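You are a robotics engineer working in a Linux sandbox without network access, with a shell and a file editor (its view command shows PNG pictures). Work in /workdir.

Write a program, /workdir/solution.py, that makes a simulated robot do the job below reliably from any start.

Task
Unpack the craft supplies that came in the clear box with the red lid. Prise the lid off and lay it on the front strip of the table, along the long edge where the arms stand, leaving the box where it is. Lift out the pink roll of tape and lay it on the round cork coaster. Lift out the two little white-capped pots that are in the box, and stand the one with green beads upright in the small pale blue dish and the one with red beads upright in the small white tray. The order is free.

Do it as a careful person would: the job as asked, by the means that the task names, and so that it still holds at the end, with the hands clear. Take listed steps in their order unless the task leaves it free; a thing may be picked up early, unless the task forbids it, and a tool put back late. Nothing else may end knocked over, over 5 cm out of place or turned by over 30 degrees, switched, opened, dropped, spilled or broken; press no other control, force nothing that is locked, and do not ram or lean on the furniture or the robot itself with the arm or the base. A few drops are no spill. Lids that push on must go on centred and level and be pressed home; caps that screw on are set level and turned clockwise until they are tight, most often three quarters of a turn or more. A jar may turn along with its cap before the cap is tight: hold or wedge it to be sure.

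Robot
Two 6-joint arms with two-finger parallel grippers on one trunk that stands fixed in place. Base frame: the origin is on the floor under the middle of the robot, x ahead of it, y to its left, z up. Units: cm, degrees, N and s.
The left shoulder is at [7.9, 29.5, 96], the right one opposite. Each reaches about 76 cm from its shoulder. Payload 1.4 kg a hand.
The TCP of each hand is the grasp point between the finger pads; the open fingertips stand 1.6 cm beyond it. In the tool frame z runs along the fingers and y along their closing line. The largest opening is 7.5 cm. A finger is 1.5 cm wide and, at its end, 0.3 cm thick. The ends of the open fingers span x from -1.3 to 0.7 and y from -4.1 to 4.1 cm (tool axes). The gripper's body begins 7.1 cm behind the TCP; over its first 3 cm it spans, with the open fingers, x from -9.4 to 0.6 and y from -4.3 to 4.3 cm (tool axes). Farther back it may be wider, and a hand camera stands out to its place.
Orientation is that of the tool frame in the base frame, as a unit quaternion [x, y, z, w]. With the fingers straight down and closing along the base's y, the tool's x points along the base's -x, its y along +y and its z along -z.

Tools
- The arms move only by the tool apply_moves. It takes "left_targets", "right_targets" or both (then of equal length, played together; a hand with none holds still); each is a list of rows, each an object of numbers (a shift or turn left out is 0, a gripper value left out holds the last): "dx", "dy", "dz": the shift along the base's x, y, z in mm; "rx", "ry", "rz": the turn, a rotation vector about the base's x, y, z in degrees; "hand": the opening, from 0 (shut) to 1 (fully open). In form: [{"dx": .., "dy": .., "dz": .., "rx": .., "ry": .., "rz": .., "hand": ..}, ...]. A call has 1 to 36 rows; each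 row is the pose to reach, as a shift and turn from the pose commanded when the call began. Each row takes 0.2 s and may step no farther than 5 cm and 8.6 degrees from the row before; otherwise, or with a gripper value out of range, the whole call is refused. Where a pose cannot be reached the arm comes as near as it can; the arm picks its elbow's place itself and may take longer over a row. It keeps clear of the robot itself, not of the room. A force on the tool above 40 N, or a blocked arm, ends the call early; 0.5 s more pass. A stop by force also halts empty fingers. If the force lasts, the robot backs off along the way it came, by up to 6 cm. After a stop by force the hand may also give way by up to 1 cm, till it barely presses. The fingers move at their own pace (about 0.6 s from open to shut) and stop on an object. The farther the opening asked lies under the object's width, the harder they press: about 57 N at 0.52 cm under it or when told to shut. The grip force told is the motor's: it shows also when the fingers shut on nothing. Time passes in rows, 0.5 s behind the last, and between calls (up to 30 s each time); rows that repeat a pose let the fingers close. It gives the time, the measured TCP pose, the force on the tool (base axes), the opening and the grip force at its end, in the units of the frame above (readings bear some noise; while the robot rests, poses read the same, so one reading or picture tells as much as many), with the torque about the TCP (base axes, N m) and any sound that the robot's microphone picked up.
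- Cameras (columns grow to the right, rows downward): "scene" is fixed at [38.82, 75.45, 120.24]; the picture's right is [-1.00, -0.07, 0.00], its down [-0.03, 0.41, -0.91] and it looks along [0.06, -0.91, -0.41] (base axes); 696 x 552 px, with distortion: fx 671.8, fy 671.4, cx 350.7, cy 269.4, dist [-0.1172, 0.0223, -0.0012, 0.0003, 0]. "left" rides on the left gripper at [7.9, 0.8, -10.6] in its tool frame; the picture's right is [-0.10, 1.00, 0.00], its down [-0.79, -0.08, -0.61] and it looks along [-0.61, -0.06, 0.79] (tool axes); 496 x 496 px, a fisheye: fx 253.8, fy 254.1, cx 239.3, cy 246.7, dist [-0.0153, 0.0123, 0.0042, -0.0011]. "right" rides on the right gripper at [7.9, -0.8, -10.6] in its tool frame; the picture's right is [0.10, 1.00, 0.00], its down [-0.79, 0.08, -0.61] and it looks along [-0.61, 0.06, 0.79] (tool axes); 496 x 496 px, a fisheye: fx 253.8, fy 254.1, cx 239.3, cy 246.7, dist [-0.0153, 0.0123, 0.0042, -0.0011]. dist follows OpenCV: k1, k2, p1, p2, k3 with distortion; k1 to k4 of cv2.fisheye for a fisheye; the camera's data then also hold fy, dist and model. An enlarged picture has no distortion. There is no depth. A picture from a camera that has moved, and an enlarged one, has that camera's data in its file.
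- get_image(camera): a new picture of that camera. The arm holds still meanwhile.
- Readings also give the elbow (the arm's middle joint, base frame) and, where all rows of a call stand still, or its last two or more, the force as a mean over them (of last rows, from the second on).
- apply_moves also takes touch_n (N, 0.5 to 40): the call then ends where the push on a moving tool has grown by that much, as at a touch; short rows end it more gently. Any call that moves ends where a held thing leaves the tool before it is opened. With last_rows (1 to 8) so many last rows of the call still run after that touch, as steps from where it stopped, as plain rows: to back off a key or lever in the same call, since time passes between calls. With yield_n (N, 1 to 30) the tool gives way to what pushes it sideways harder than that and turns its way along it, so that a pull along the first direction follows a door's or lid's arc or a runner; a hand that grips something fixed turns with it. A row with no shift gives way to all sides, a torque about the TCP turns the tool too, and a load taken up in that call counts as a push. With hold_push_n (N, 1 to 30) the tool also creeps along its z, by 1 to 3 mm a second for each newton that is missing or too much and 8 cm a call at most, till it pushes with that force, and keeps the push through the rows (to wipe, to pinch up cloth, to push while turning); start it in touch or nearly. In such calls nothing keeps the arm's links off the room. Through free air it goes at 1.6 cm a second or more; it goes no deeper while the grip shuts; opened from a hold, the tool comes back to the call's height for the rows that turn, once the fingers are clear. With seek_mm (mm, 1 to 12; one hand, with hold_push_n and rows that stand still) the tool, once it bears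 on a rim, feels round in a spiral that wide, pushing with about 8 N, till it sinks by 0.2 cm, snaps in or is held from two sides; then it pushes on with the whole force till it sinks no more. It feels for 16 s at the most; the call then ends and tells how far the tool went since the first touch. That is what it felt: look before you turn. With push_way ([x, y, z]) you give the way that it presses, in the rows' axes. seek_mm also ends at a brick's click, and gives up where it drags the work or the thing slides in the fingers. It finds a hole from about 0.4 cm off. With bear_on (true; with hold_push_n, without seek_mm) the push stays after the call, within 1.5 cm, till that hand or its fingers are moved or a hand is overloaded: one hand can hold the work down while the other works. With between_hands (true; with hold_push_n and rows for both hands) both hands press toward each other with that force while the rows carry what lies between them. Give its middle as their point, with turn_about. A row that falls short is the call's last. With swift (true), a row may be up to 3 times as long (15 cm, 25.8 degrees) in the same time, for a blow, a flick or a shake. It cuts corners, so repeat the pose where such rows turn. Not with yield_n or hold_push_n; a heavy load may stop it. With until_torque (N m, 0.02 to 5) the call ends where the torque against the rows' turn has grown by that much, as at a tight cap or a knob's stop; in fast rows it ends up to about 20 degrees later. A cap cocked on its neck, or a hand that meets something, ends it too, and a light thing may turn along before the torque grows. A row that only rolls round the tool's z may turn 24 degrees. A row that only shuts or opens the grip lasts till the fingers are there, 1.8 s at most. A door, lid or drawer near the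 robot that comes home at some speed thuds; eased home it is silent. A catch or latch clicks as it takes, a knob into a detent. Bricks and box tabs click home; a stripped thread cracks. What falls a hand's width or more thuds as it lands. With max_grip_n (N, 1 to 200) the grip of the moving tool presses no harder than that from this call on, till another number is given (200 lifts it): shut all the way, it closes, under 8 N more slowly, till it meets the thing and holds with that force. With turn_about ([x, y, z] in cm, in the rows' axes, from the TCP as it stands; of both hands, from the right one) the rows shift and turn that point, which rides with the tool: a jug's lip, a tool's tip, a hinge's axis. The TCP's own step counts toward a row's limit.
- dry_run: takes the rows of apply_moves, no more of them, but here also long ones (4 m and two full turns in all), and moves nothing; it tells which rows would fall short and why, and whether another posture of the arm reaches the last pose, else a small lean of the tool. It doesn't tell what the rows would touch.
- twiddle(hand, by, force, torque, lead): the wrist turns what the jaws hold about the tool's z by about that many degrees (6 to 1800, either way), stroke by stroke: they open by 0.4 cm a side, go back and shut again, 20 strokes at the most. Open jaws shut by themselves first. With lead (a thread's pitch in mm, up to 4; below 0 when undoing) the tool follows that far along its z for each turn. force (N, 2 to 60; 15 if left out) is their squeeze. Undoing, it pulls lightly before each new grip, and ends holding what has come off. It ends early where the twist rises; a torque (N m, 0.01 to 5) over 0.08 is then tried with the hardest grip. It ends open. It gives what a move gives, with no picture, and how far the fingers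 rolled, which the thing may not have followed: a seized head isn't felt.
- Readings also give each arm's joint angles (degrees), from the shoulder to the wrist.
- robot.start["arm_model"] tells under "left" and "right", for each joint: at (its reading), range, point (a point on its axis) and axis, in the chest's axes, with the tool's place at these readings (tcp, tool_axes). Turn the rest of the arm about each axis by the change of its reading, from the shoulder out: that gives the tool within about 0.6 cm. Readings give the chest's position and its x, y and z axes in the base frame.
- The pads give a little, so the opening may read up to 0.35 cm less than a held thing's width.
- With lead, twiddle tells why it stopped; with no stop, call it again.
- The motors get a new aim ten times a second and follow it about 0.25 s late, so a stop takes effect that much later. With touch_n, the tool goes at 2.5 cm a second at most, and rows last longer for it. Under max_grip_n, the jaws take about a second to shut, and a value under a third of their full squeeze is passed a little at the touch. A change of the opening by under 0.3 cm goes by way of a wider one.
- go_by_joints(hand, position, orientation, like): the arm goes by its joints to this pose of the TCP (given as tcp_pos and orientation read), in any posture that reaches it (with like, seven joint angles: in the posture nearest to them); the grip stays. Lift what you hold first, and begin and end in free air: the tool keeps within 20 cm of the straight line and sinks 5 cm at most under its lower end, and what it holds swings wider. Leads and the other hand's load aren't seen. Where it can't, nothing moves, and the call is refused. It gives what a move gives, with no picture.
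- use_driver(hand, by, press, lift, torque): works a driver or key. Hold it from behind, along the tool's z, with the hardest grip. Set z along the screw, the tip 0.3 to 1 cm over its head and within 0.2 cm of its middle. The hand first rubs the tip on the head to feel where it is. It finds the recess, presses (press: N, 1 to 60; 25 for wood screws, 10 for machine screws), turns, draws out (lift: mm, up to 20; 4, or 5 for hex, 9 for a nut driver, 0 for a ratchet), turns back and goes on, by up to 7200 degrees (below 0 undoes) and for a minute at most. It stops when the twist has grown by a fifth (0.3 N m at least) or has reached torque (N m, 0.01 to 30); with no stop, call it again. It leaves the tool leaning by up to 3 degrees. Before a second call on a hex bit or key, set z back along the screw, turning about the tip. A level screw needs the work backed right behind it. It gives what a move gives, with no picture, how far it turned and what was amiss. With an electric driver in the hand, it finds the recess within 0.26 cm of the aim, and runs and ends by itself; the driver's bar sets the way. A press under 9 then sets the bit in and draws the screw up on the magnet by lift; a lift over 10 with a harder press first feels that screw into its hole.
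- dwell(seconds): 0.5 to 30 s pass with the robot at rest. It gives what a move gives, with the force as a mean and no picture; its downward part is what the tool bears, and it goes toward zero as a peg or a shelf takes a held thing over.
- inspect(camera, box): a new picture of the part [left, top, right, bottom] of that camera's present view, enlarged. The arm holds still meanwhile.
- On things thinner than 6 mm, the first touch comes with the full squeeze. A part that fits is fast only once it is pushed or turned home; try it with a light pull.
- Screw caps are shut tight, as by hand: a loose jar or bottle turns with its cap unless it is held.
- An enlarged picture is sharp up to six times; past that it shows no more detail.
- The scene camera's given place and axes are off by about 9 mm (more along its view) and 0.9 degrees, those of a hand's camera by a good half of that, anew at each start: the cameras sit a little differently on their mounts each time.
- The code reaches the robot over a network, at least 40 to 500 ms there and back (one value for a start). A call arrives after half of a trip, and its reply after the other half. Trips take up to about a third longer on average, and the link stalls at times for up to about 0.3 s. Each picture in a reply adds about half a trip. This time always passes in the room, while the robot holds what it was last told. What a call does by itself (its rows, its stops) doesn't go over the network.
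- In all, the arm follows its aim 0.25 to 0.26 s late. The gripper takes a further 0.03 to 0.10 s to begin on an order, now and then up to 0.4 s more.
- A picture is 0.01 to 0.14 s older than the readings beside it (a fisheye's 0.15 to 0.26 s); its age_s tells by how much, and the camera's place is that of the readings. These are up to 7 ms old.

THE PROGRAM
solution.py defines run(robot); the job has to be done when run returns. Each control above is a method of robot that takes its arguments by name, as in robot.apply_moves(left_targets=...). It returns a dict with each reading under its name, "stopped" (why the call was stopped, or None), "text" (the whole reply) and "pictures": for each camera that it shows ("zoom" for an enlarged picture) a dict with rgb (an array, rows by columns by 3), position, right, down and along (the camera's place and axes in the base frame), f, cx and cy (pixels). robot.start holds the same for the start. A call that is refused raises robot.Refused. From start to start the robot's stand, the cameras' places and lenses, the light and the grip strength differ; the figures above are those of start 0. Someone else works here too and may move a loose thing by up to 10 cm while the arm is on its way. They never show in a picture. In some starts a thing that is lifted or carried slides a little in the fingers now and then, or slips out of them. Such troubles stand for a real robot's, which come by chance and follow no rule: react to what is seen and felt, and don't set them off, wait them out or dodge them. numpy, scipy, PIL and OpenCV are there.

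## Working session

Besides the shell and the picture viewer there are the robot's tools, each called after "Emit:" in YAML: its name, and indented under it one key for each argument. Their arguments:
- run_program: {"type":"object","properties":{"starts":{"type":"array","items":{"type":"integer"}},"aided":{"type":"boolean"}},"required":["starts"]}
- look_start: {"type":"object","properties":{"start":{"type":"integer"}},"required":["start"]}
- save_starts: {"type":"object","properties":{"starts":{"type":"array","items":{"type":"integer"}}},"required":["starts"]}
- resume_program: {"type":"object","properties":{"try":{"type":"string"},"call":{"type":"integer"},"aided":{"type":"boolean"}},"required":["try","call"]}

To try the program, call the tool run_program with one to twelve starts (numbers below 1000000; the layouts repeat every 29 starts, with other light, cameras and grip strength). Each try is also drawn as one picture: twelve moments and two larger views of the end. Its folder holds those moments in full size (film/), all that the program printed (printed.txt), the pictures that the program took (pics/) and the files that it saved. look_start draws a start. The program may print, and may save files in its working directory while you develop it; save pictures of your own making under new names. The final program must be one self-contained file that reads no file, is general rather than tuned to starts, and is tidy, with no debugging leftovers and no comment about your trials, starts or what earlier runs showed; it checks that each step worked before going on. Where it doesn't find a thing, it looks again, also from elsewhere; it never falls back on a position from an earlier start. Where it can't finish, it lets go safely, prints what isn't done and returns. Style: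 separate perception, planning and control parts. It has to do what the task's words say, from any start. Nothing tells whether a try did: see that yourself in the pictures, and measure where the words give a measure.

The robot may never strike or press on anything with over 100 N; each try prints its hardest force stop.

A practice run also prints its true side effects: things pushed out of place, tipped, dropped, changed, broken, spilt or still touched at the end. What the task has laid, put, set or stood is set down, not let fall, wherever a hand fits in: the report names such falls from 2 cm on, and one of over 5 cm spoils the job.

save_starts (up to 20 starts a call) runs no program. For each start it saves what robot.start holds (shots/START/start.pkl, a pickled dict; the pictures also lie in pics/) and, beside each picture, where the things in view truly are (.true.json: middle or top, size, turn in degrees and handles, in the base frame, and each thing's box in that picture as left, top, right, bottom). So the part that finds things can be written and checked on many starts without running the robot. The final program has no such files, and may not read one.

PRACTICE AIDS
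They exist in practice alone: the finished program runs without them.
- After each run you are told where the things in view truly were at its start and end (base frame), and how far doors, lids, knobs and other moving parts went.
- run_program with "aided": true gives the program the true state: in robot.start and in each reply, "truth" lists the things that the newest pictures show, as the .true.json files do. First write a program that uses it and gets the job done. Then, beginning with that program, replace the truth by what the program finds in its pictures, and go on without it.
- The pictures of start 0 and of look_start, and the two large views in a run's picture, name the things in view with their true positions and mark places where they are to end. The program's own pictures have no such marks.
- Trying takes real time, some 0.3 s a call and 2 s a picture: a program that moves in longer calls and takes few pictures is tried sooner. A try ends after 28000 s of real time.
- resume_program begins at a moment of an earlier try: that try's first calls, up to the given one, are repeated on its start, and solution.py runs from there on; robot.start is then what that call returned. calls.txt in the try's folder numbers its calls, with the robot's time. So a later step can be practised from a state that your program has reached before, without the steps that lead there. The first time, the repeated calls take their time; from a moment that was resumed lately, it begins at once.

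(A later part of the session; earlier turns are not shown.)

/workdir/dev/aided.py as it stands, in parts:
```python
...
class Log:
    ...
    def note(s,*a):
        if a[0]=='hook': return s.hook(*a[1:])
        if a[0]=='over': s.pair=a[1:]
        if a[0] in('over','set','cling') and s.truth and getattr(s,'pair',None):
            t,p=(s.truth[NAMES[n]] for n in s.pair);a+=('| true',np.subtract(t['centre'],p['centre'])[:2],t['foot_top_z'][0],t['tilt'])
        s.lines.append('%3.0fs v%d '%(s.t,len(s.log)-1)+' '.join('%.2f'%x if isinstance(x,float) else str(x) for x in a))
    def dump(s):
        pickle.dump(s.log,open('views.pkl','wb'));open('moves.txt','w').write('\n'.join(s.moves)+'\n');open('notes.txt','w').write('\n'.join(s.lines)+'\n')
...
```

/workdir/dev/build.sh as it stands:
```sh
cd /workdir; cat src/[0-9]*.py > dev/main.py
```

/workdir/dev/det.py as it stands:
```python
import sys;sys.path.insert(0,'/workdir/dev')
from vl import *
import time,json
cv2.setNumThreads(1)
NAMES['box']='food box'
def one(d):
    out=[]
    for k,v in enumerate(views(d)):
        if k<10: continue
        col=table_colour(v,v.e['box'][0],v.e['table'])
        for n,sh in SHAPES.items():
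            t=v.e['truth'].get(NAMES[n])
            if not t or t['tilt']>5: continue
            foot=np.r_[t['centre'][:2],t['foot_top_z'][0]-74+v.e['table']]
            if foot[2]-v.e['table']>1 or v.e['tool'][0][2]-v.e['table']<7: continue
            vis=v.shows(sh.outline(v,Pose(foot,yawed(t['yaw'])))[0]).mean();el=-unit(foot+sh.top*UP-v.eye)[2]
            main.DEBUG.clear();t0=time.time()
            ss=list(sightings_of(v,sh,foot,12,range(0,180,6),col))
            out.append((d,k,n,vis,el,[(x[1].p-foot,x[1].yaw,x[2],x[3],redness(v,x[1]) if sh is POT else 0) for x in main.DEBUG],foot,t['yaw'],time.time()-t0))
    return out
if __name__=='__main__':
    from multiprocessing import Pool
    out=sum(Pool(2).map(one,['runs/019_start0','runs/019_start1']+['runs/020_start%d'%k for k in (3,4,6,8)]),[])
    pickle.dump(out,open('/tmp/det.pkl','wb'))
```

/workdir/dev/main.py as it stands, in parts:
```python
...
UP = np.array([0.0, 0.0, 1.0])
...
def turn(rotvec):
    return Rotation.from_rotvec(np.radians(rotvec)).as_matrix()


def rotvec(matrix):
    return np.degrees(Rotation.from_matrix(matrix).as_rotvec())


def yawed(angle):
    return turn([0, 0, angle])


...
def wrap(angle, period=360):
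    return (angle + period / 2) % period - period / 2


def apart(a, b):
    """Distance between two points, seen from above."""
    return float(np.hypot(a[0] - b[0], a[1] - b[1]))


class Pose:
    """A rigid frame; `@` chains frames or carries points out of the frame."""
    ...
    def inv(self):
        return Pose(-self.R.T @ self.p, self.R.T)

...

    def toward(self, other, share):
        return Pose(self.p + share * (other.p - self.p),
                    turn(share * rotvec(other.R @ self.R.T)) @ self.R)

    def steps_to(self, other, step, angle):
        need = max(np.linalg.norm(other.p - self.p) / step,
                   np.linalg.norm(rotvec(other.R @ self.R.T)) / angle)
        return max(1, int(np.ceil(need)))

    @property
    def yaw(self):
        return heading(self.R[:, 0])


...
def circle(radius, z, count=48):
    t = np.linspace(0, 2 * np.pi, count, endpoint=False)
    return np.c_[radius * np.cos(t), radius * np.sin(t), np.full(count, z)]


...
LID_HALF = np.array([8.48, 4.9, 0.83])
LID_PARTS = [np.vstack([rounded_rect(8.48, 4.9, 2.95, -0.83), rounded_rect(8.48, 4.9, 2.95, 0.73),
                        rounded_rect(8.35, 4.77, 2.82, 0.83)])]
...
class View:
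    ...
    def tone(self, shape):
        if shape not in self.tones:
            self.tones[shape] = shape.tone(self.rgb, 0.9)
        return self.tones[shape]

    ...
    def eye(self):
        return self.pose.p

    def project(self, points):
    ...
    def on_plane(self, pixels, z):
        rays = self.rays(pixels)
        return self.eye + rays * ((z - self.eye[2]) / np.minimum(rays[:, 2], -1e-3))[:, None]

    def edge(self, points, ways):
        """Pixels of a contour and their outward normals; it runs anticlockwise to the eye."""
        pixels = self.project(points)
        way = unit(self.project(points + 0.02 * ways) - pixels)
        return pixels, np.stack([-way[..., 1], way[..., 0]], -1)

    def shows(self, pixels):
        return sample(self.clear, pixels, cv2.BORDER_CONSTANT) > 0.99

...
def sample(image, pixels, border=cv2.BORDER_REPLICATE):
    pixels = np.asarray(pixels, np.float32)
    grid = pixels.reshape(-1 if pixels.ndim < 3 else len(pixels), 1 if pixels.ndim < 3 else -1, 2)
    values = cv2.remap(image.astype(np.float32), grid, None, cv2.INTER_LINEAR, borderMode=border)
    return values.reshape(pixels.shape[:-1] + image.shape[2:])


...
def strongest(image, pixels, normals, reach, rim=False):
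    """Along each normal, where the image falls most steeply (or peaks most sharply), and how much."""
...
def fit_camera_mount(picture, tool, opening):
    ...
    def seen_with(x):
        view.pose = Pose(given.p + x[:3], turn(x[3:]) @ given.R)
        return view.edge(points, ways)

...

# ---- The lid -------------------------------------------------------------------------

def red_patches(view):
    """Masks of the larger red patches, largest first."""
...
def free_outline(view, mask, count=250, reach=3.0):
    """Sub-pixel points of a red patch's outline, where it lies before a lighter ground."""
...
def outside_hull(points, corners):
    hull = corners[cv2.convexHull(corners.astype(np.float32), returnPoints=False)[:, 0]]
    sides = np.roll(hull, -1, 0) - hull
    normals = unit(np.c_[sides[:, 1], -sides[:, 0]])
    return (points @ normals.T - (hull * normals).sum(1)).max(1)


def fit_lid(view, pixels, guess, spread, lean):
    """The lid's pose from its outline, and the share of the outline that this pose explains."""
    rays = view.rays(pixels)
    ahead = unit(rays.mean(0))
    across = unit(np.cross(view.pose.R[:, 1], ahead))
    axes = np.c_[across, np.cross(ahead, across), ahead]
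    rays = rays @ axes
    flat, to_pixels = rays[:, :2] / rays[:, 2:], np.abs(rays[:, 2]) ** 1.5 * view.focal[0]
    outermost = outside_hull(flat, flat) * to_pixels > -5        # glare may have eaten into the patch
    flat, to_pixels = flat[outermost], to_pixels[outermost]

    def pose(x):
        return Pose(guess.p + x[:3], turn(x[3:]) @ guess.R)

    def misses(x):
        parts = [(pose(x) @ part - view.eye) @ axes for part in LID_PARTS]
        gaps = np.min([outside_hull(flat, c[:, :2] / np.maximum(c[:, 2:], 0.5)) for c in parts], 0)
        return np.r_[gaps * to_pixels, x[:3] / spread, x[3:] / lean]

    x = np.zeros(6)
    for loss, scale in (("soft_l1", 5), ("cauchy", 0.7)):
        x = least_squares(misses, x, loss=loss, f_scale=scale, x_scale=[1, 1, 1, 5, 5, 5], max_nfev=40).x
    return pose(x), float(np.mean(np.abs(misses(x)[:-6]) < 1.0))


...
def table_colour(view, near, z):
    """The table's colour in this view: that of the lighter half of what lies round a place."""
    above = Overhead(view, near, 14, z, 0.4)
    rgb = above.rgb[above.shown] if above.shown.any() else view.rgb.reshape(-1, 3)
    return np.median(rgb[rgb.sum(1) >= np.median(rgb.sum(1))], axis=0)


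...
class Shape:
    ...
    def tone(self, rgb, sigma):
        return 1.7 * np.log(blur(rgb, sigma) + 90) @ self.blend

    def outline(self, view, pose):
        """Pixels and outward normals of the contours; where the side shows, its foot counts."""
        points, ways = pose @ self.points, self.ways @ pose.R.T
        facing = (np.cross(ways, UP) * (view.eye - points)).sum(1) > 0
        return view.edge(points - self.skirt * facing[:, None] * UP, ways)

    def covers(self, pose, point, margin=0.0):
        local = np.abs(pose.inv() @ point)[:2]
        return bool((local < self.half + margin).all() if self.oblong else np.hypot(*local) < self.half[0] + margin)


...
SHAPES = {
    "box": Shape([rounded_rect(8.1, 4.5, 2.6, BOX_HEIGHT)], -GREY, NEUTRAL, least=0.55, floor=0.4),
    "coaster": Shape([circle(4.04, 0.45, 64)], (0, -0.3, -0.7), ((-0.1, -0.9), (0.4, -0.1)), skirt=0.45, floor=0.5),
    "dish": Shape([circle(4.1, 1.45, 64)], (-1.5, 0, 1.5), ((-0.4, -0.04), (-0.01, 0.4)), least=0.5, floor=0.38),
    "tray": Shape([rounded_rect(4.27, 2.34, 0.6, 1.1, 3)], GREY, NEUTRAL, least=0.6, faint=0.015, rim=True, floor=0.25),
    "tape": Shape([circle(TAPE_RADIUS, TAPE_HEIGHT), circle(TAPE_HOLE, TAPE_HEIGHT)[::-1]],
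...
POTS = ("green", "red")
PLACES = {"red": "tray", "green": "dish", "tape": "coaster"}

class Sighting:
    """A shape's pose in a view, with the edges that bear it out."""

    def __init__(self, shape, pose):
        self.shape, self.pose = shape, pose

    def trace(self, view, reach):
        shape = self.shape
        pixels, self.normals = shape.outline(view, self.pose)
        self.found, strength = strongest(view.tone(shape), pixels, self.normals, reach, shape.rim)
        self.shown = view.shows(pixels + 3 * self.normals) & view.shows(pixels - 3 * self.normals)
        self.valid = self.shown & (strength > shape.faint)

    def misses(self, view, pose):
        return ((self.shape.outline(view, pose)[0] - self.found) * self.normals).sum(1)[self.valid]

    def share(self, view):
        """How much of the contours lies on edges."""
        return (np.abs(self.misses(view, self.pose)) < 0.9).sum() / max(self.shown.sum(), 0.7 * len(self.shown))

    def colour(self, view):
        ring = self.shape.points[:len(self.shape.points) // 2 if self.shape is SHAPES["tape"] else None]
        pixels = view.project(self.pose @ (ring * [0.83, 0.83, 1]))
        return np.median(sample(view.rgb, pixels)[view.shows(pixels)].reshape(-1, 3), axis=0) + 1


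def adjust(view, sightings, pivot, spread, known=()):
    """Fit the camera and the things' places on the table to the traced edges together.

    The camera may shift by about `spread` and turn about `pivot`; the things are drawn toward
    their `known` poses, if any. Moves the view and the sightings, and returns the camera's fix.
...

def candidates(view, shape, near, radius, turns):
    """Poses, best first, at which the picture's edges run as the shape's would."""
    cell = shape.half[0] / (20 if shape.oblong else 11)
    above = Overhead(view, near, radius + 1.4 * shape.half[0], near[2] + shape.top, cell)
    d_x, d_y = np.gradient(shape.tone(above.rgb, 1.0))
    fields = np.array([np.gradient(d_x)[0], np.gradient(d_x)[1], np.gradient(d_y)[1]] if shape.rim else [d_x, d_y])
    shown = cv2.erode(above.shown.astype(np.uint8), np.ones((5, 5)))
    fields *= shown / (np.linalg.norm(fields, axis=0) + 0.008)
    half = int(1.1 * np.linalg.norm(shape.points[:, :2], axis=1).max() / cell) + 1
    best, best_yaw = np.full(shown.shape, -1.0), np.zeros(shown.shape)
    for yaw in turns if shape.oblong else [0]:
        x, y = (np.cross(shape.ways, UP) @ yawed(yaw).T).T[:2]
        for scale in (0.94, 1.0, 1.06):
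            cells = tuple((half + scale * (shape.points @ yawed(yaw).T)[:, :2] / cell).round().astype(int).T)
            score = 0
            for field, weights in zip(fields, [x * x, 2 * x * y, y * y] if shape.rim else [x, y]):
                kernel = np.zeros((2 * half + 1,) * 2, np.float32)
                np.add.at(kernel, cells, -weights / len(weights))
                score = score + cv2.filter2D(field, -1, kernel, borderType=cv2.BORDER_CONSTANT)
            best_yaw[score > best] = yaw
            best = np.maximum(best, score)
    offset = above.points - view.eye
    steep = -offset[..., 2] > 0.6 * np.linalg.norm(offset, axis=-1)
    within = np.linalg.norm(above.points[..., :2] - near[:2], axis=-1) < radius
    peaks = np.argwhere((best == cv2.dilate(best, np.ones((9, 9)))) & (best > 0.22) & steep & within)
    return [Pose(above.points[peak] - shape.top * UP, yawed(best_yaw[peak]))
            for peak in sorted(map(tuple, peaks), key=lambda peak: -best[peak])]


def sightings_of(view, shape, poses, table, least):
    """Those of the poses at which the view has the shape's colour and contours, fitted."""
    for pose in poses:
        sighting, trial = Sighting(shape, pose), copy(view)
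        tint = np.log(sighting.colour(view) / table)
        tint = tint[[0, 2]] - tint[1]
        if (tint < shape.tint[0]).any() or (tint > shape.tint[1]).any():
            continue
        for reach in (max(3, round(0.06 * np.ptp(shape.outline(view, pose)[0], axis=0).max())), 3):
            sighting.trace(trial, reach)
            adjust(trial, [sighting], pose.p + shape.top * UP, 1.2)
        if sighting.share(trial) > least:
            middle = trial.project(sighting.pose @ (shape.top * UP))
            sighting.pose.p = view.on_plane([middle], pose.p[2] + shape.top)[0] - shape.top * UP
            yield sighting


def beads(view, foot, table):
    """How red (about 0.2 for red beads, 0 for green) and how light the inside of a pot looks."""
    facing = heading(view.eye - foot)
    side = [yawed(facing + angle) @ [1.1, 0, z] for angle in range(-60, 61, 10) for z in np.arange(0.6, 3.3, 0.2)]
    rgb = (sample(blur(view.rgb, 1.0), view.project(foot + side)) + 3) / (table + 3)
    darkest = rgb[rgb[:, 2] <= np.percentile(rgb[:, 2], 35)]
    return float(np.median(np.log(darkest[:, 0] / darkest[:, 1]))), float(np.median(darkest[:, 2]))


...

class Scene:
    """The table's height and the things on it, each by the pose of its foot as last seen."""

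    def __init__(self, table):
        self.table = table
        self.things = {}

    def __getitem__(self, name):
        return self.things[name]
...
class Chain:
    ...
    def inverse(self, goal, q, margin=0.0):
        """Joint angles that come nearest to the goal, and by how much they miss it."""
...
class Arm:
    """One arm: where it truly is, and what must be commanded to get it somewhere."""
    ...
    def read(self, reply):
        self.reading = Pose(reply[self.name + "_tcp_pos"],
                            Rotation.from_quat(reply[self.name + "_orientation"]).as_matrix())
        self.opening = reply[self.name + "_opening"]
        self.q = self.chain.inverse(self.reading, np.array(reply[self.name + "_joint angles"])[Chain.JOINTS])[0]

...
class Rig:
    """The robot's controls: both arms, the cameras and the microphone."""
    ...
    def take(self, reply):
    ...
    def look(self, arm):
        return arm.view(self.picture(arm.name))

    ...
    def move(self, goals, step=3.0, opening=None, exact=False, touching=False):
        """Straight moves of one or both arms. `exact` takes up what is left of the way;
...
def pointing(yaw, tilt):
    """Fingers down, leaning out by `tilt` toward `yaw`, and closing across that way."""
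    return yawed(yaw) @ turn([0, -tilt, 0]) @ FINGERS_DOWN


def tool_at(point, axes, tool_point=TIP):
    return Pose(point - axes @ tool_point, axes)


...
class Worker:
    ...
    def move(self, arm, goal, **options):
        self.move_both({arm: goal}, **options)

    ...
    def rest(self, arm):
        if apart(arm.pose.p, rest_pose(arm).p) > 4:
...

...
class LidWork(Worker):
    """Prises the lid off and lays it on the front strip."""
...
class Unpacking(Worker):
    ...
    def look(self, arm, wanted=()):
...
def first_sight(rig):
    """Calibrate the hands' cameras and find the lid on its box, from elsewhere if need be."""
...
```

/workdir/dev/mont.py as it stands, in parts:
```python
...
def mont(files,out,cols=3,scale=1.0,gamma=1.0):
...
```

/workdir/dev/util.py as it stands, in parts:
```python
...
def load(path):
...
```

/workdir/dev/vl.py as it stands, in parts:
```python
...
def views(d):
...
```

```bash
cd /workdir && cat > dev/exp.py <<'EOF'
import aided,main,time
from aided import *
def job(robot):
    rig=Rig(robot);lid=first_sight(rig);scene=Scene(74.);scene.things['box']=Pose([*lid.p[:2],74],lid.R)
    main.note('hook',rig,scene)
    w=LidWork(rig,scene,lid);rng=np.random.default_rng(1);b=scene['box'].p
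    for arm in rig.arms[:1]:
        w.rest(rig.arms[1]);n=0
        while n<16:
            p=b+[rng.uniform(0,18),rng.uniform(-6,10),rng.uniform(11,17)]
            A=tool_at(p,pointing(rng.uniform(-45,25),rng.uniform(5,40)))
            q,miss=arm.chain.inverse(A,arm.chain.rest,6)
            if miss>.05 or q[2]<25:continue
            n+=1
            rig.move({arm:A},step=2.5);rig.look(arm)
            rig.take(robot.dwell(seconds=1.2));rig.look(arm)
def run(robot):aided.run(robot,job)
EOF
```

```text
(no output)
```

Emit:
run_program:
  starts: [101,102,104]
  aided: true

```text
start 101: the program ran to its end; ended at 67 s after 65 calls; force stops 0; side effects: none; picture: runs/028_start101/film.png
truly, at the start (base frame, cm): food box middle [46.0, 2.0, 77.0], turned 0.0 degrees; roll of washi tape middle [41.5, 2.0, 75.1], turned -90.0 degrees; round cork coaster middle [58.0, -10.0, 74.2], turned -90.0 degrees; pot of green drills middle [46.2, 2.0, 76.6], turned -90.0 degrees; small glazed dish middle [60.2, 2.2, 74.8], turned -90.0 degrees; pot of red drills middle [50.8, 2.0, 76.6], turned -90.0 degrees; white drill tray middle [62.0, 13.5, 74.5], turned -96.0 degrees; lid middle [46.0, 2.0, 79.9], turned 0.0 degrees; pink drill pen middle [57.0, 12.5, 74.6], turned -87.0 degrees; multi-placer of the pink drill pen middle [57.3, 6.5, 74.4], turned -87.0 degrees; lid of the clear wax pot middle [59.8, 24.0, 75.4], turned -90.0 degrees; piece of pink wax middle [59.8, 24.0, 74.8], turned -40.0 degrees; clear wax pot middle [59.8, 24.0, 74.7], turned -90.0 degrees; blue drill pen middle [58.5, -30.0, 74.6], turned -102.0 degrees; lid of the clear wax pot middle [61.5, 28.5, 75.4], turned -90.0 degrees; piece of pink wax middle [61.5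, 28.5, 74.8], turned -65.0 degrees
truly, at the end (base frame, cm): food box middle [46.0, 2.0, 77.0], turned 0.0 degrees; roll of washi tape middle [41.5, 2.0, 75.1], turned -90.0 degrees; round cork coaster middle [58.0, -10.0, 74.2], turned -90.0 degrees; pot of green drills middle [46.2, 2.0, 76.6], turned -90.0 degrees; small glazed dish middle [60.2, 2.2, 74.8], turned -90.0 degrees; pot of red drills middle [50.8, 2.0, 76.6], turned -90.0 degrees; white drill tray middle [62.0, 13.5, 74.5], turned -96.0 degrees; pink drill pen middle [57.0, 12.5, 74.6], turned -87.0 degrees; lid middle [46.0, 2.0, 79.9], turned 0.0 degrees; multi-placer of the pink drill pen middle [57.3, 6.5, 74.4], turned -87.0 degrees; lid of the clear wax pot middle [59.8, 24.0, 75.4], turned -90.0 degrees; piece of pink wax middle [59.8, 24.0, 74.8], turned -40.0 degrees; clear wax pot middle [59.8, 24.0, 74.7], turned -90.0 degrees; lid of the clear wax pot middle [61.5, 28.5, 75.4], turned -90.0 degrees; piece of pink wax middle [61.5, 28.5, 74.8], turned -65.0 degrees; clear wax pot middle [61.5, 28.5, 74.7], turned -90.0 degrees
truly, parts that move: upper arm of the tweezers turns from 0 (shut) to 3 (open) degrees: -0 at the start, -0 to -0 on the way, -0 at the end

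start 102: the program ran to its end; ended at 66 s after 65 calls; force stops 0; side effects: none; picture: runs/028_start102/film.png
truly, at the start (base frame, cm): food box middle [41.0, -3.0, 77.0], turned 0.0 degrees; roll of washi tape middle [36.5, -3.0, 75.1], turned -90.0 degrees; round cork coaster middle [53.0, -15.0, 74.2], turned -90.0 degrees; pot of green drills middle [41.2, -3.0, 76.6], turned -90.0 degrees; small glazed dish middle [55.2, -2.8, 74.8], turned -90.0 degrees; pot of red drills middle [45.8, -3.0, 76.6], turned -90.0 degrees; white drill tray middle [57.0, 8.5, 74.5], turned -96.0 degrees; lid middle [41.0, -3.0, 79.9], turned 0.0 degrees; pink drill pen middle [52.0, 7.5, 74.6], turned -87.0 degrees; lid of the clear wax pot middle [54.8, 19.0, 75.4], turned -90.0 degrees; piece of pink wax middle [54.8, 19.0, 74.8], turned -40.0 degrees; clear wax pot middle [54.8, 19.0, 74.7], turned -90.0 degrees; blue drill pen middle [53.5, -35.0, 74.6], turned -102.0 degrees; lid of the clear wax pot middle [56.5, 23.5, 75.4], turned -90.0 degrees; piece of pink wax middle [56.5, 23.5, 74.8], turned -65.0 degrees; clear wax pot middle [56.5, 23.5, 74.7], turned -90.0 degrees
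truly, at the end (base frame, cm): food box middle [41.0, -3.0, 77.0], turned 0.0 degrees; roll of washi tape middle [36.5, -3.0, 75.1], turned -90.0 degrees; round cork coaster middle [53.0, -15.0, 74.2], turned -90.0 degrees; pot of green drills middle [41.2, -3.0, 76.6], turned -90.0 degrees; small glazed dish middle [55.2, -2.8, 74.8], turned -90.0 degrees; pot of red drills middle [45.8, -3.0, 76.6], turned -90.0 degrees; white drill tray middle [57.0, 8.5, 74.5], turned -96.0 degrees; pink drill pen middle [52.0, 7.5, 74.6], turned -87.0 degrees; multi-placer of the pink drill pen middle [52.3, 1.5, 74.4], turned -87.0 degrees; lid middle [41.0, -3.0, 79.9], turned 0.0 degrees; lid of the clear wax pot middle [54.8, 19.0, 75.4], turned -90.0 degrees; piece of pink wax middle [54.8, 19.0, 74.8], turned -40.0 degrees; clear wax pot middle [54.8, 19.0, 74.7], turned -90.0 degrees; lid of the clear wax pot middle [56.5, 23.5, 75.4], turned -90.0 degrees; piece of pink wax middle [56.5, 23.5, 74.8], turned -65.0 degrees; clear wax pot middle [56.5, 23.5, 74.7], turned -90.0 degrees
truly, parts that move: upper arm of the tweezers turns from 0 (shut) to 3 (open) degrees: -0 at the start, -0 to -0 on the way, -0 at the end

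start 104: the program ran to its end; ended at 75 s after 65 calls; force stops 0; side effects: none; picture: runs/028_start104/film.png
truly, at the start (base frame, cm): food box middle [41.0, 2.0, 77.0], turned 0.0 degrees; roll of washi tape middle [36.5, 2.0, 75.1], turned -90.0 degrees; round cork coaster middle [53.0, -10.0, 74.2], turned -90.0 degrees; pot of green drills middle [41.2, 2.0, 76.6], turned -90.0 degrees; small glazed dish middle [55.2, 2.2, 74.8], turned -90.0 degrees; pot of red drills middle [45.8, 2.0, 76.6], turned -90.0 degrees; white drill tray middle [57.0, 13.5, 74.5], turned -96.0 degrees; lid middle [41.0, 2.0, 79.9], turned 0.0 degrees; pink drill pen middle [52.0, 12.5, 74.6], turned -87.0 degrees; lid of the clear wax pot middle [54.8, 24.0, 75.4], turned -90.0 degrees; piece of pink wax middle [54.8, 24.0, 74.8], turned -40.0 degrees; clear wax pot middle [54.8, 24.0, 74.7], turned -90.0 degrees; multi-placer of the pink drill pen middle [52.3, 6.5, 74.4], turned -87.0 degrees; lid of the clear wax pot middle [56.5, 28.5, 75.4], turned -90.0 degrees; piece of pink wax middle [56.5, 28.5, 74.8], turned -65.0 degrees; clear wax pot middle [56.5, 28.5, 74.7], turned -90.0 degrees
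truly, at the end (base frame, cm): food box middle [41.0, 2.0, 77.0], turned 0.0 degrees; roll of washi tape middle [36.5, 2.0, 75.1], turned -90.0 degrees; round cork coaster middle [53.0, -10.0, 74.2], turned -90.0 degrees; pot of green drills middle [41.2, 2.0, 76.6], turned -90.0 degrees; small glazed dish middle [55.2, 2.2, 74.8], turned -90.0 degrees; pot of red drills middle [45.8, 2.0, 76.6], turned -90.0 degrees; white drill tray middle [57.0, 13.5, 74.5], turned -96.0 degrees; lid middle [41.0, 2.0, 79.9], turned 0.0 degrees; multi-placer of the pink drill pen middle [52.3, 6.5, 74.4], turned -87.0 degrees; pink drill pen middle [52.0, 12.5, 74.6], turned -87.0 degrees; black pointed tweezers middle [70.7, 7.0, 74.0], turned -90.0 degrees; lid of the clear wax pot middle [54.8, 24.0, 75.4], turned -90.0 degrees; upper arm of the tweezers middle [72.0, 7.0, 74.3], turned to -0.0 degrees (shut 0.0, open 3.0); piece of pink wax middle [54.8, 24.0, 74.8], turned -40.0 degrees; clear wax pot middle [54.8, 24.0, 74.7], turned -90.0 degrees; lid of the clear wax pot middle [56.5, 28.5, 75.4], turned -90.0 degrees
truly, parts that move: upper arm of the tweezers turns from 0 (shut) to 3 (open) degrees: -0 at the start, -0 to -0 on the way, -0 at the end
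```

```bash
cd /workdir; ls runs | tail -3
```

```text
028_start101
028_start102
028_start104
```

```bash
cd /workdir && cp -r src src_v1 && cp dev/main.py dev/main_v1.py && python - <<'EOF'
import re
def sub(path,old,new,count=1):
    s=open(path).read();assert old in s,(path,old[:60]);open(path,'w').write(s.replace(old,new,count))
def cut(path,start,end,new):
    s=open(path).read();i=s.index(start);j=s.index(end,i) if end else len(s);open(path,'w').write(s[:i]+new+s[j:])

cut('src/1_base.py','    def toward(self, other, share):','    @property\n    def yaw','''    def nudged(self, twist):
        """Shifted by the first three numbers, and turned about its own origin by the last three."""
        return Pose(self.p + twist[:3], turn(twist[3:]) @ self.R)

    def twist_to(self, other):
        return np.r_[other.p - self.p, rotvec(other.R @ self.R.T)]

    def toward(self, other, share):
        return self.nudged(share * self.twist_to(other))

    def steps_to(self, other, step, angle):
        needed = np.linalg.norm(self.twist_to(other).reshape(2, 3), axis=1) / [step, angle]
        return max(1, int(np.ceil(needed.max())))

''')
sub('src/2_see.py','view.pose = Pose(given.p + x[:3], turn(x[3:]) @ given.R)','view.pose = given.nudged(x)')
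sub('src/2_see.py','# ---- The lid ----','''class Sighting:
    """A thing's pose as a view shows it. Subclasses tell by how many pixels a pose misses its edges."""

    oblong = True

    def __init__(self, view, pose):
        self.view, self.pose = view, pose

    def fit(self, guess, spread, scale=0.7):
        """Fit the pose to the edges, within about `spread` of the guess. Large misses count for less."""
        def residuals(twist):
            misses = self.misses(guess.nudged(twist)) / scale
            return np.r_[misses / (1 + misses * misses) ** 0.3, twist / spread]

        self.pose = guess.nudged(least_squares(residuals, guess.twist_to(self.pose), x_scale=[1, 1, 1, 5, 5, 5],
                                               max_nfev=20, ftol=1e-3).x)

    def equations(self):
        """Slopes and misses such that `slopes @ twist + misses` is unit noise for the twist to the true pose.
        Neighbouring edge points err alike, and blur may make the whole outline swell or shrink."""
        misses = self.misses(self.pose)
        slopes = [(self.misses(self.pose.nudged(0.02 * twist)) - misses) / 0.02 for twist in np.eye(6)]
        weights = 1 / (1 + misses * misses)
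        system = np.array([*slopes, misses]).T
        system -= 0.7 * np.average(system, axis=0, weights=weights)
        system = np.linalg.qr(system * np.sqrt(60 * weights / len(weights))[:, None], mode="r")
        return system[:6, :6], system[:6, 6]


# ---- The lid ----''')
cut('src/2_see.py','def fit_lid(view',None,'''class LidSighting(Sighting):
    """The lid, by its outline against what lies behind it."""

    def __init__(self, view, pose, pixels):
        super().__init__(view, pose)
        rays = view.rays(pixels) @ view.pose.R
        self.axes = Rotation.align_vectors([rays.mean(0)], [UP])[0].as_matrix()
        rays = rays @ self.axes
        flat, to_pixels = rays[:, :2] / rays[:, 2:], np.abs(rays[:, 2]) ** 1.5 * view.focal[0]
        outermost = outside_hull(flat, flat) * to_pixels > -5        # glare may have eaten into the patch
        self.flat, self.to_pixels = flat[outermost], to_pixels[outermost]

    def misses(self, pose):
        parts = [(self.view.pose.inv() @ pose) @ part @ self.axes for part in LID_PARTS]
        gaps = [outside_hull(self.flat, part[:, :2] / np.maximum(part[:, 2:], 0.5)) for part in parts]
        return np.min(gaps, 0) * self.to_pixels


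def find_lid(view, height, near=None):
    """A sighting of the lid at about this height, or None. `near` is where it is expected."""
    for mask in red_patches(view):
        pixels = free_outline(view, mask)
        if len(pixels) < 60:
            continue
        guesses = [] if near is None else [near]
        top = view.on_plane(np.argwhere(mask)[::7, ::-1], height + LID_HALF[2] / 2)
        middle, size, angle = cv2.minAreaRect(top[:, :2].astype(np.float32))
        if 9 < max(size) < 32:
            guesses.append(Pose([*middle, height], yawed(wrap(angle + (90 if size[1] > size[0] else 0), 180))))
        for guess in guesses:
            lid = LidSighting(view, guess, pixels)
            for scale in (5, 0.7):
                lid.fit(guess, np.array([3, 3, 1.5, 3, 3, 10]), scale)
            whole = np.ptp(view.project(lid.pose @ LID_PARTS[0]), axis=0).max()
            if (np.mean(np.abs(lid.misses(lid.pose)) < 1) > 0.7 and np.ptp(pixels, axis=0).max() > 0.6 * whole
                    and abs(lid.pose.p[2] - height) < 4 and lid.pose.R[2, 2] > 0.97):
                return lid
    return None


def find_lid_below(view, ceiling):
    """A sighting of the lid when its height is not known yet, or None."""
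    for height in ceiling - np.arange(5, 45, 5):
        lid = find_lid(view, height)
        if lid:
            for _ in range(2):
                lid = find_lid(view, lid.pose.p[2], lid.pose) or lid
            return lid
    return None
''')
cut('src/2c_things.py','class Sighting:','def candidates(','''class ShapeSighting(Sighting):
    """A small thing or the open box, by the edges along its level contours."""

    def __init__(self, view, pose, shape):
        super().__init__(view, pose)
        self.shape, self.oblong = shape, shape.oblong

    def trace(self, reach):
        shape, view = self.shape, self.view
        pixels, normals = shape.outline(view, self.pose)
        found, strength = strongest(view.tone(shape), pixels, normals, reach, shape.rim)
        self.shown = view.shows(pixels + 3 * normals) & view.shows(pixels - 3 * normals)
        self.valid = self.shown & (strength > shape.faint)
        self.found, self.normals = found[self.valid], normals[self.valid]

    def misses(self, pose):
        return ((self.view.project(self.shape.contour(self.view, pose)[self.valid]) - self.found) * self.normals).sum(1)

    def share(self):
        """How much of the contours lies on edges."""
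        return (np.abs(self.misses(self.pose)) < 0.9).sum() / max(self.shown.sum(), 0.7 * len(self.shown))

    def colour(self):
        ring = self.shape.points[:len(self.shape.points) // 2 if self.shape is SHAPES["tape"] else None]
        pixels = self.view.project(self.pose @ (ring * [0.83, 0.83, 1]))
        return np.median(sample(self.view.rgb, pixels)[self.view.shows(pixels)].reshape(-1, 3), axis=0) + 1

    def foot(self, z):
        """Where the thing is if it stands at this height."""
        middle = self.view.project(self.pose @ (self.shape.top * UP))
        return self.view.on_plane([middle], z + self.shape.top)[0] - self.shape.top * UP


''')
cut('src/2c_things.py','    def outline(self, view, pose):','    def covers(','''    def contour(self, view, pose):
        """Points of the contours; where the side shows, its foot counts."""
        points = pose @ self.points
        if self.skirt:
            facing = (np.cross(self.ways @ pose.R.T, UP) * (view.eye - points)).sum(1) > 0
            points -= self.skirt * facing[:, None] * UP
        return points

    def outline(self, view, pose):
        return view.edge(self.contour(view, pose), self.ways @ pose.R.T)

''')
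cut('src/2c_things.py','def sightings_of(','def beads(','''def sightings_of(view, shape, poses, table, least):
    """Those of the poses at which the view has the shape's colour and contours, fitted."""
    for pose in poses:
        sighting = ShapeSighting(view, pose, shape)
        tint = np.log(sighting.colour() / table)
        tint = tint[[0, 2]] - tint[1]
        if (tint < shape.tint[0]).any() or (tint > shape.tint[1]).any():
            continue
        for reach in (max(3, round(0.06 * np.ptp(shape.outline(view, pose)[0], axis=0).max())), 3, 2):
            sighting.trace(reach)
            sighting.fit(pose, np.array([5, 5, 0.6, 1.5, 1.5, 20 if shape.oblong else 0.1]))
        if sighting.share() > least:
            yield sighting


''')
cut('src/2c_things.py','class Scene:',None,'')
open('src/2d_scene.py','w').write('''# ---- Putting the views together ------------------------------------------------------

class Belief:
    """One joint normal distribution over named blocks of numbers."""

    def __init__(self, sizes):
        ends = np.cumsum(list(sizes.values()))
        self.slots = {name: slice(end - size, end) for (name, size), end in zip(sizes.items(), ends)}
        self.mean, self.cov = np.zeros(ends[-1]), np.zeros((ends[-1], ends[-1]))

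    def __getitem__(self, name):
        return self.mean[self.slots[name]]

    def rows(self, name):
        """The matrix that picks a block out of all the numbers."""
        return np.eye(len(self.mean))[self.slots[name]]

    def drift(self, name, noise, keep=1.0):
        """Keep only a share of a block, and add noise of this covariance."""
        slot = self.slots[name]
        self.mean[slot] *= keep
        self.cov[slot] *= keep
        self.cov[:, slot] *= keep
        self.cov[slot, slot] += noise

    def set(self, name, mean, spread):
        self.drift(name, np.diag(np.square(spread)), keep=0.0)
        self.mean[self.slots[name]] = mean

    def surprise(self, rows, misses, noise):
        """The chi-square of a measurement which says that `rows @ change + misses` is noise."""
        return float(misses @ np.linalg.solve(rows @ self.cov @ rows.T + noise, misses))

    def learn(self, rows, misses, noise):
        """The Kalman update for such a measurement."""
        gain = np.linalg.solve(rows @ self.cov @ rows.T + noise, rows @ self.cov).T
        self.mean = self.mean - gain @ misses
        self.cov = self.cov - gain @ rows @ self.cov
        self.cov = (self.cov + self.cov.T) / 2
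''')
EOF
cat > dev/truecam.py <<'EOF'
from det import *
import os
def truecam(v):
    """true camera pose from true things: returns pose, covariance (twist at the TCP), names"""
    tr=v.e['truth'];T=Pose(*v.e['tool']);cam=T.inv()@Pose(*v.e['pose']);T=Pose(*v.e['read']);v.pose=T@cam
    ts={n:tr.get(NAMES[n]) for n in ('coaster','dish','tray','tape','green','red')}
    lid=tr.get('lid');on=lid['centre'][2]>79 and apart(lid['centre'],tr['food box']['centre'])<2
    true={n:Pose([*t['centre'][:2],t['foot_top_z'][0]],yawed(t['yaw'])) for n,t in ts.items() if t and t['foot_top_z'][0]<74.7 and t['tilt']<2 and not(on and n in PLACES)}
    if T.p[2]<81:return None
    col=table_colour(v,np.array(tr['food box']['centre']),74);P0=np.diag(np.array([2,2,2,5,5,5.])**2)
    for it in range(3):
        g=[]
        if on and lid['centre'][2]<80.2 and lid['tilt']<1:
            X=Pose(lid['centre'],yawed(lid['yaw']));X.p[2]+=.03;s=find_lid(v,X.p[2],X)
            if s:g.append(('lid',s,X))
        for n,X in true.items():
            if n in POTS and not it:continue
            ps=candidates(v,SHAPES[n],X.p,1.2 if it==2 else 2.2 if n in POTS else 4.5,X.yaw+np.array([-6,0,6]))[:2]
            s=next(sightings_of(v,SHAPES[n],ps,col,SHAPES[n].least),None)
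            if s and s.shown.mean()>.7:g.append((n,s,X))
        if not g:return None
        H=np.linalg.inv(P0);b=np.zeros(6);eq=[]
        for n,s,X in g:
            R,c=s.equations();t=s.pose.twist_to(Pose(X.p,yawed(s.pose.yaw+wrap(X.yaw-s.pose.yaw,180)*s.oblong)))
            Ad=np.eye(6);Ad[:3,3:]=np.radians(np.cross(X.p-T.p,np.eye(3)))
            W=np.array([.04,.04,.04,.2,.2,.4 if s.oblong else 100]);N=np.linalg.inv(np.eye(6)+(R*W**2)@R.T)
            A=-R@Ad;m=R@t+c;H+=A.T@N@A;b-=A.T@N@m;eq.append((A,m,N))
        x=np.linalg.solve(H,b);T=T.nudged(x);v.pose=T@cam
    return T,np.linalg.inv(H),{n:round(float((A@x+m)@N@(A@x+m)),1) for (n,_,_),(A,m,N) in zip(g,eq)}
def one(d):
    if os.path.exists(d+'/true.pkl'):return
    out=[]
    for k,v in enumerate(views(d)[:70]):
        r=truecam(v)
        if r:out.append(dict(k=k,arm=v.e['cam'],true=(r[0].p,r[0].R),cov=r[1],read=v.e['read'],est=v.e['tool'],how=r[2],opening=v.e['opening']))
    pickle.dump(out,open(d+'/true.pkl','wb'))
if __name__=='__main__':
    from multiprocessing import Pool
    Pool(2).map(one,sys.argv[1:],1)
EOF
cat > dev/t.py <<'EOF'
from det import *
st=pickle.load(open('/workdir/shots/0/start.pkl','rb'));A={n:Arm(n,st) for n in('left','right')}
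for d in sys.argv[1:]:
    print(d)
    for n in A:
      for e in pickle.load(open(d+'/true.pkl','rb'))[:40]:
        if e['arm']!=n:continue
        t,r=Pose(*e['true']),Pose(*e['read']);q=A[n].chain.inverse(r,A[n].chain.rest)[0]
        print('%2d'%e['k'],n[0],'dp',(t.p-r.p).round(1),'dR',rotvec(t.R@r.R.T).round(1),'q',q.round(0),'sd %.1f %.1f'%tuple(np.sqrt(np.diag(e['cov'])).reshape(2,3).max(1)),' '.join('%s%.0f'%(k[0],x) for k,x in e['how'].items()))
EOF
sh dev/build.sh; rm -f runs/*/true.pkl; time python dev/truecam.py runs/028_start*; python dev/t.py runs/028_start101 runs/028_start102
```

```text
runs/028_start101
 0 l dp [ 0.9 -1.1  3.2] dR [-4.7 -8.2  0.9] q [ 20.  63.  34.  74. 101.  41.] sd 0.1 0.3 l2 c4 d10 t1
 1 l dp [-1.1 -0.3  0.3] dR [-3.  -3.5  1. ] q [ 20.  64.  33.  73. 101.  41.] sd 0.1 0.3 l4 c2 d4 t1
 2 l dp [-0.8 -0.2  1.1] dR [-2.9 -2.5  0.1] q [23. 46. 70. 26. 83. -8.] sd 0.1 0.3 l1 d3 t0
 3 l dp [-0.8 -0.2  1.1] dR [-3.  -2.5  0.1] q [23. 46. 70. 25. 83. -8.] sd 0.1 0.3 l1 d4 t0
 4 l dp [-0.6 -0.3  1.1] dR [-3.2 -3.1 -0.1] q [19. 41. 72. 33. 86. -6.] sd 0.1 0.3 l4 d1 t1
 5 l dp [-0.8 -0.3  1.1] dR [-3.2 -3.1  0.1] q [19. 41. 72. 33. 86. -6.] sd 0.1 0.3 l3 d2 t2
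 6 l dp [-0.8 -0.3  1.1] dR [-3.3 -2.8  0.5] q [26. 41. 69. 36. 85. -8.] sd 0.1 0.3 l3 c1 d2 t1
 7 l dp [-0.8 -0.3  1.1] dR [-3.3 -2.7  0.5] q [26. 41. 69. 36. 85. -8.] sd 0.1 0.3 l5 c1 d4 t1
 8 l dp [-0.9 -0.7  0.5] dR [-3.3 -3.7  1.1] q [ 27.  34.  74.  56. 105.  41.] sd 0.1 0.3 l10 c4 t3
 9 l dp [-0.9 -0.7  0.7] dR [-3.4 -3.9  1.2] q [ 27.  34.  75.  56. 105.  41.] sd 0.1 0.3 l11 c3 t3
10 l dp [-1.  -0.9  0.7] dR [-3.7 -2.4  0.8] q [ 41.  51.  52.  52. 114.  41.] sd 0.2 0.6 l1 c2
11 l dp [-1.  -0.9  0.7] dR [-3.7 -2.3  0.8] q [ 41.  51.  52.  52. 114.  41.] sd 0.2 0.6 l1 c2
12 l dp [-1.1 -1.1  0.7] dR [-3.7 -2.6  0.1] q [ 40.  43.  68.  42. 119.  44.] sd 0.2 0.5 l1 c3
13 l dp [-1.1 -1.1  0.7] dR [-3.7 -2.7  0.1] q [ 40.  43.  68.  42. 119.  44.] sd 0.2 0.5 l1 c2
14 l dp [-1.1 -0.8  0.8] dR [-3.5 -3.1  0.7] q [32. 36. 72. 47. 97. 15.] sd 0.1 0.3 l7 c3 t2
15 l dp [-1.1 -0.8  0.8] dR [-3.5 -3.1  0.7] q [32. 36. 72. 47. 97. 15.] sd 0.1 0.3 l7 c4 t3
16 l dp [-1.  -0.6  0.9] dR [-4.5 -3.2  1. ] q [ 35.  25.  91.  38. 116.  42.] sd 0.2 0.8 l0
17 l dp [-1.  -0.7  1. ] dR [-4.3 -3.1  1. ] q [ 35.  25.  90.  38. 116.  42.] sd 0.2 0.8 l0
18 l dp [-0.8 -0.7  1.4] dR [-3.6 -3.4  0.3] q [29. 54. 45. 47. 90. -1.] sd 0.1 0.3 l3 c1 d14 t1
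19 l dp [-1.1 -0.6  0.9] dR [-3.2 -2.7  0.3] q [29. 54. 44. 47. 89. -1.] sd 0.1 0.3 l3 c2 d14 t1
20 l dp [-0.7 -0.8  1. ] dR [-2.6 -5.  -0.3] q [26. 38. 77. 49. 92.  7.] sd 0.1 0.5 l37 t21
21 l dp [-0.7 -0.9  0.7] dR [-2.6 -5.2  0.2] q [26. 38. 78. 49. 92.  7.] sd 0.1 0.5 l38 t15
22 l dp [-1.  -0.6  0.7] dR [-3.7 -2.7  0.6] q [35. 52. 49. 49. 98. 14.] sd 0.1 0.3 l10 c2 d53 t1
23 l dp [-0.9 -0.6  0.6] dR [-3.6 -2.7  0.7] q [35. 52. 49. 49. 98. 14.] sd 0.1 0.3 l8 c1 d44 t1
24 l dp [-2.4 -0.7  0.3] dR [-3.3 -6.7  0.6] q [ 30.  54.  44.  52. 105.  25.] sd 0.2 0.5 c26 d94 t20
25 l dp [-1.2 -0.7  0.6] dR [-3.3 -3.1  0.3] q [ 30.  54.  43.  52. 105.  25.] sd 0.1 0.3 l15 c5 d144 t2
26 l dp [-1.  -0.8  0.6] dR [-3.4 -2.7  0.7] q [ 40.  54.  50.  55. 111.  44.] sd 0.1 0.4 l1 c2
27 l dp [-1.  -0.8  0.6] dR [-3.6 -2.7  0.8] q [ 40.  54.  50.  55. 111.  44.] sd 0.1 0.5 l1 c2
28 l dp [-0.9 -1.   0.7] dR [-3.2 -3.1  0.9] q [ 34.  46.  61.  56. 102.  34.] sd 0.1 0.4 l1 c0
29 l dp [-0.9 -1.   0.7] dR [-3.2 -3.1  0.8] q [ 34.  46.  60.  56. 102.  34.] sd 0.1 0.4 l1 c0
30 l dp [ 0.6 -0.9  2.9] dR [-4.8 -7.4  0.7] q [21. 60. 33. 68. 90.  1.] sd 0.1 0.3 l3 c1 d3 t1
31 l dp [-1.1 -0.2  0.4] dR [-3.1 -3.1  0.8] q [21. 60. 32. 68. 90.  1.] sd 0.1 0.3 l6 c3 d6 t2
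runs/028_start102
 0 l dp [-0.8  0.5 -0.5] dR [ 6.  -0.2 -2.9] q [ 29.  58.  42.  70. 102.  49.] sd 0.2 0.7 d4 t3
 1 l dp [-0.6  0.4 -0.2] dR [ 5.9 -0.1 -2.8] q [ 29.  58.  42.  70. 102.  49.] sd 0.2 0.7 d3 t2
 3 l dp [ 0.1  0.9 -0.9] dR [ 5.3 -0.2 -1.4] q [32. 45. 70. 26. 88. -2.] sd 0.1 0.5 d0 t0
 4 l dp [ 0.   0.6 -0.6] dR [ 5.1  0.4 -1.7] q [28. 38. 76. 32. 91.  2.] sd 0.1 0.3 l1 d3 t2
 5 l dp [ 0.   0.6 -0.6] dR [ 5.2  0.8 -1.8] q [28. 38. 76. 31. 91.  2.] sd 0.1 0.3 l0 d2 t2
 6 l dp [ 0.2  0.9 -0.7] dR [ 5.2 -0.1 -1.1] q [35. 41. 69. 37. 90. -0.] sd 0.1 0.3 l1 c2 d6 t0
 7 l dp [ 0.2  0.9 -0.6] dR [ 5.5 -0.  -1.6] q [35. 41. 68. 37. 90. -0.] sd 0.1 0.3 l1 c2 d6 t0
 8 l dp [ 0.   1.  -0.1] dR [ 5.7  0.6 -2.7] q [ 37.  35.  72.  59. 107.  51.] sd 0.1 0.3 l6 c3 t1
 9 l dp [ 0.   1.  -0.1] dR [ 5.7  0.6 -2.7] q [ 37.  35.  72.  59. 107.  51.] sd 0.1 0.3 l6 c3 t1
10 l dp [-0.3  1.7 -0.9] dR [ 6.3  0.3 -1.4] q [ 49.  61.  33.  64. 117.  49.] sd 0.1 0.3 l23 c3 d67
11 l dp [-0.1  1.4 -0.4] dR [ 5.7 -0.4 -1.3] q [ 49.  62.  31.  65. 117.  49.] sd 0.1 0.3 l23 c3 d71
12 l dp [0.4 0.4 0.7] dR [ 5.4 -1.3 -2. ] q [ 48.  51.  51.  56. 123.  53.] sd 0.1 0.4 l4 c3 d10
13 l dp [-0.2  1.1 -0.3] dR [ 5.7  0.  -1.6] q [ 48.  51.  51.  56. 123.  54.] sd 0.1 0.3 l25 c2 d72
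14 l dp [ 0.1  0.9 -0.4] dR [ 5.8 -0.2 -2.4] q [ 41.  39.  68.  50. 100.  23.] sd 0.1 0.3 l4 c4 t2
15 l dp [ 0.1  0.9 -0.4] dR [ 5.8 -0.1 -2.5] q [ 41.  39.  68.  50. 101.  23.] sd 0.1 0.3 l4 c4 t1
16 l dp [ 0.2  1.  -0. ] dR [ 6.6  0.1 -2.1] q [ 46.  29.  85.  45. 120.  53.] sd 0.3 0.8 l0
17 l dp [ 0.2  1.1 -0.1] dR [ 6.3 -0.1 -1.9] q [ 46.  29.  85.  45. 120.  53.] sd 0.3 0.8 l0
18 l dp [-0.2  0.7 -0.7] dR [ 6.   0.2 -2.3] q [37. 56. 42. 48. 94.  6.] sd 0.2 1.3 l0
19 l dp [-0.1  0.8 -0.5] dR [ 5.8  0.  -1.8] q [37. 56. 42. 49. 94.  6.] sd 0.2 0.7 l1 d2
20 l dp [ 0.2  0.9 -0.1] dR [ 5.2  0.5 -3.4] q [35. 38. 77. 50. 95. 16.] sd 0.1 0.4 l2 t1
21 l dp [ 0.2  0.9 -0.1] dR [ 5.2  0.4 -3.3] q [35. 38. 77. 50. 95. 16.] sd 0.1 0.4 l2 t1
22 l dp [ 0.2  0.9 -0.4] dR [ 6.4 -0.6 -2. ] q [ 43.  58.  39.  55. 102.  21.] sd 0.2 0.5 l0 c2
23 l dp [ 0.1  1.1 -0.6] dR [ 6.1 -0.4 -1.7] q [ 43.  57.  39.  55. 102.  21.] sd 0.1 0.3 l7 c1 d61
24 l dp [-0.8  0.9 -0.6] dR [ 5.9 -1.4 -2.2] q [ 38.  59.  33.  59. 110.  32.] sd 0.2 0.5 c5 d16 t5
25 l dp [-0.7  0.9 -0.6] dR [ 6.1 -1.  -2.1] q [ 38.  59.  33.  59. 110.  32.] sd 0.2 0.5 c3 d12 t4
26 l dp [ 0.   1.3 -0.3] dR [ 6.9 -0.5 -2.4] q [ 48.  64.  29.  69. 114.  52.] sd 0.1 0.4 l1 c2
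27 l dp [-0.1  1.4 -0.3] dR [ 6.1 -0.4 -2.1] q [ 48.  64.  29.  69. 114.  52.] sd 0.1 0.3 l7 c3 d18
28 l dp [ 1.1 -0.   1.7] dR [ 3.6 -2.7 -2.3] q [ 43.  48.  56.  61. 104.  43.] sd 0.1 0.3 l3 c2 d13 t1
29 l dp [ 0.1  1.  -0.4] dR [ 5.9 -0.3 -2.9] q [ 43.  48.  56.  61. 104.  43.] sd 0.1 0.2 l9 c3 d73 t3
30 l dp [-0.   0.7 -0.4] dR [ 5.2  0.9 -2.6] q [29. 55. 40. 64. 93. 10.] sd 0.1 0.3 l2 c0 d1 t1
31 l dp [-0.   0.8 -0.3] dR [ 5.2  0.9 -2.6] q [29. 55. 40. 64. 93.  9.] sd 0.1 0.3 l2 c1 d2 t1
real	0m35.549s
user	0m49.255s
sys	0m1.387s
```

```bash
cd /workdir && cat > dev/t2.py <<'EOF'
from truecam import *
ims=[]
for d,ks in (('028_start101',(23,25,19,1)),('028_start102',(11,29,23,7))):
    vs=views('runs/'+d);E={e['k']:e for e in pickle.load(open('runs/'+d+'/true.pkl','rb'))}
    for k in ks:
        v=vs[k];T=Pose(*v.e['tool']);cam=T.inv()@Pose(*v.e['pose']);v.pose=Pose(*E[k]['true'])@cam
        t=v.e['truth'][NAMES['dish']];X=Pose([*t['centre'][:2],74]);sh=SHAPES['dish'];col=table_colour(v,X.p,74)
        s=next(sightings_of(v,sh,candidates(v,sh,X.p,1.2,[0])[:2],col,.5))
        print(d,k,X.twist_to(s.pose),s.share(),s.shown.mean())
        px=sh.outline(v,X)[0];c=px.mean(0).astype(int);h=70;Z=2.3
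        im=cv2.warpAffine(bgr(v),np.array([[Z,0,-(c[0]-h)*Z],[0,Z,-(c[1]-h)*Z]]),(int(2*h*Z),)*2,flags=cv2.INTER_CUBIC)
        for p in px:cv2.circle(im,tuple(((p-c+h)*Z).round().astype(int)),1,(0,255,0),-1)
        for p in s.found:cv2.circle(im,tuple(((p-c+h)*Z).round().astype(int)),1,(0,0,255),-1)
        ims.append(im)
mont(ims,'/tmp/m.png',4,1)
for d in ('101','102','104'):
    L=pickle.load(open('runs/028_start%s/views.pkl'%d,'rb'))
    print(d,[round(float(np.linalg.norm(a['read'][0]-b['read'][0])),1) for a,b in zip(L[::2],L[1::2])])
EOF
python dev/t2.py
```

```text
028_start101 23 [ 0.18 -0.07 -0.08  0.26  4.22 -0.  ] 0.71875 1.0
028_start101 25 [ 0.57 -0.13 -0.45 -0.6   7.2  -0.  ] 0.5625 1.0
028_start101 19 [ 0.12 -0.08 -0.12 -0.7   2.4  -0.  ] 0.703125 1.0
028_start101 1 [-0.06 -0.01  0.    0.4   1.22  0.  ] 0.625 1.0Traceback (most recent call last):
  File "/workdir/dev/t2.py", line 8, in <module>
    s=next(sightings_of(v,sh,candidates(v,sh,X.p,1.2,[0])[:2],col,.5))
StopIteration
```

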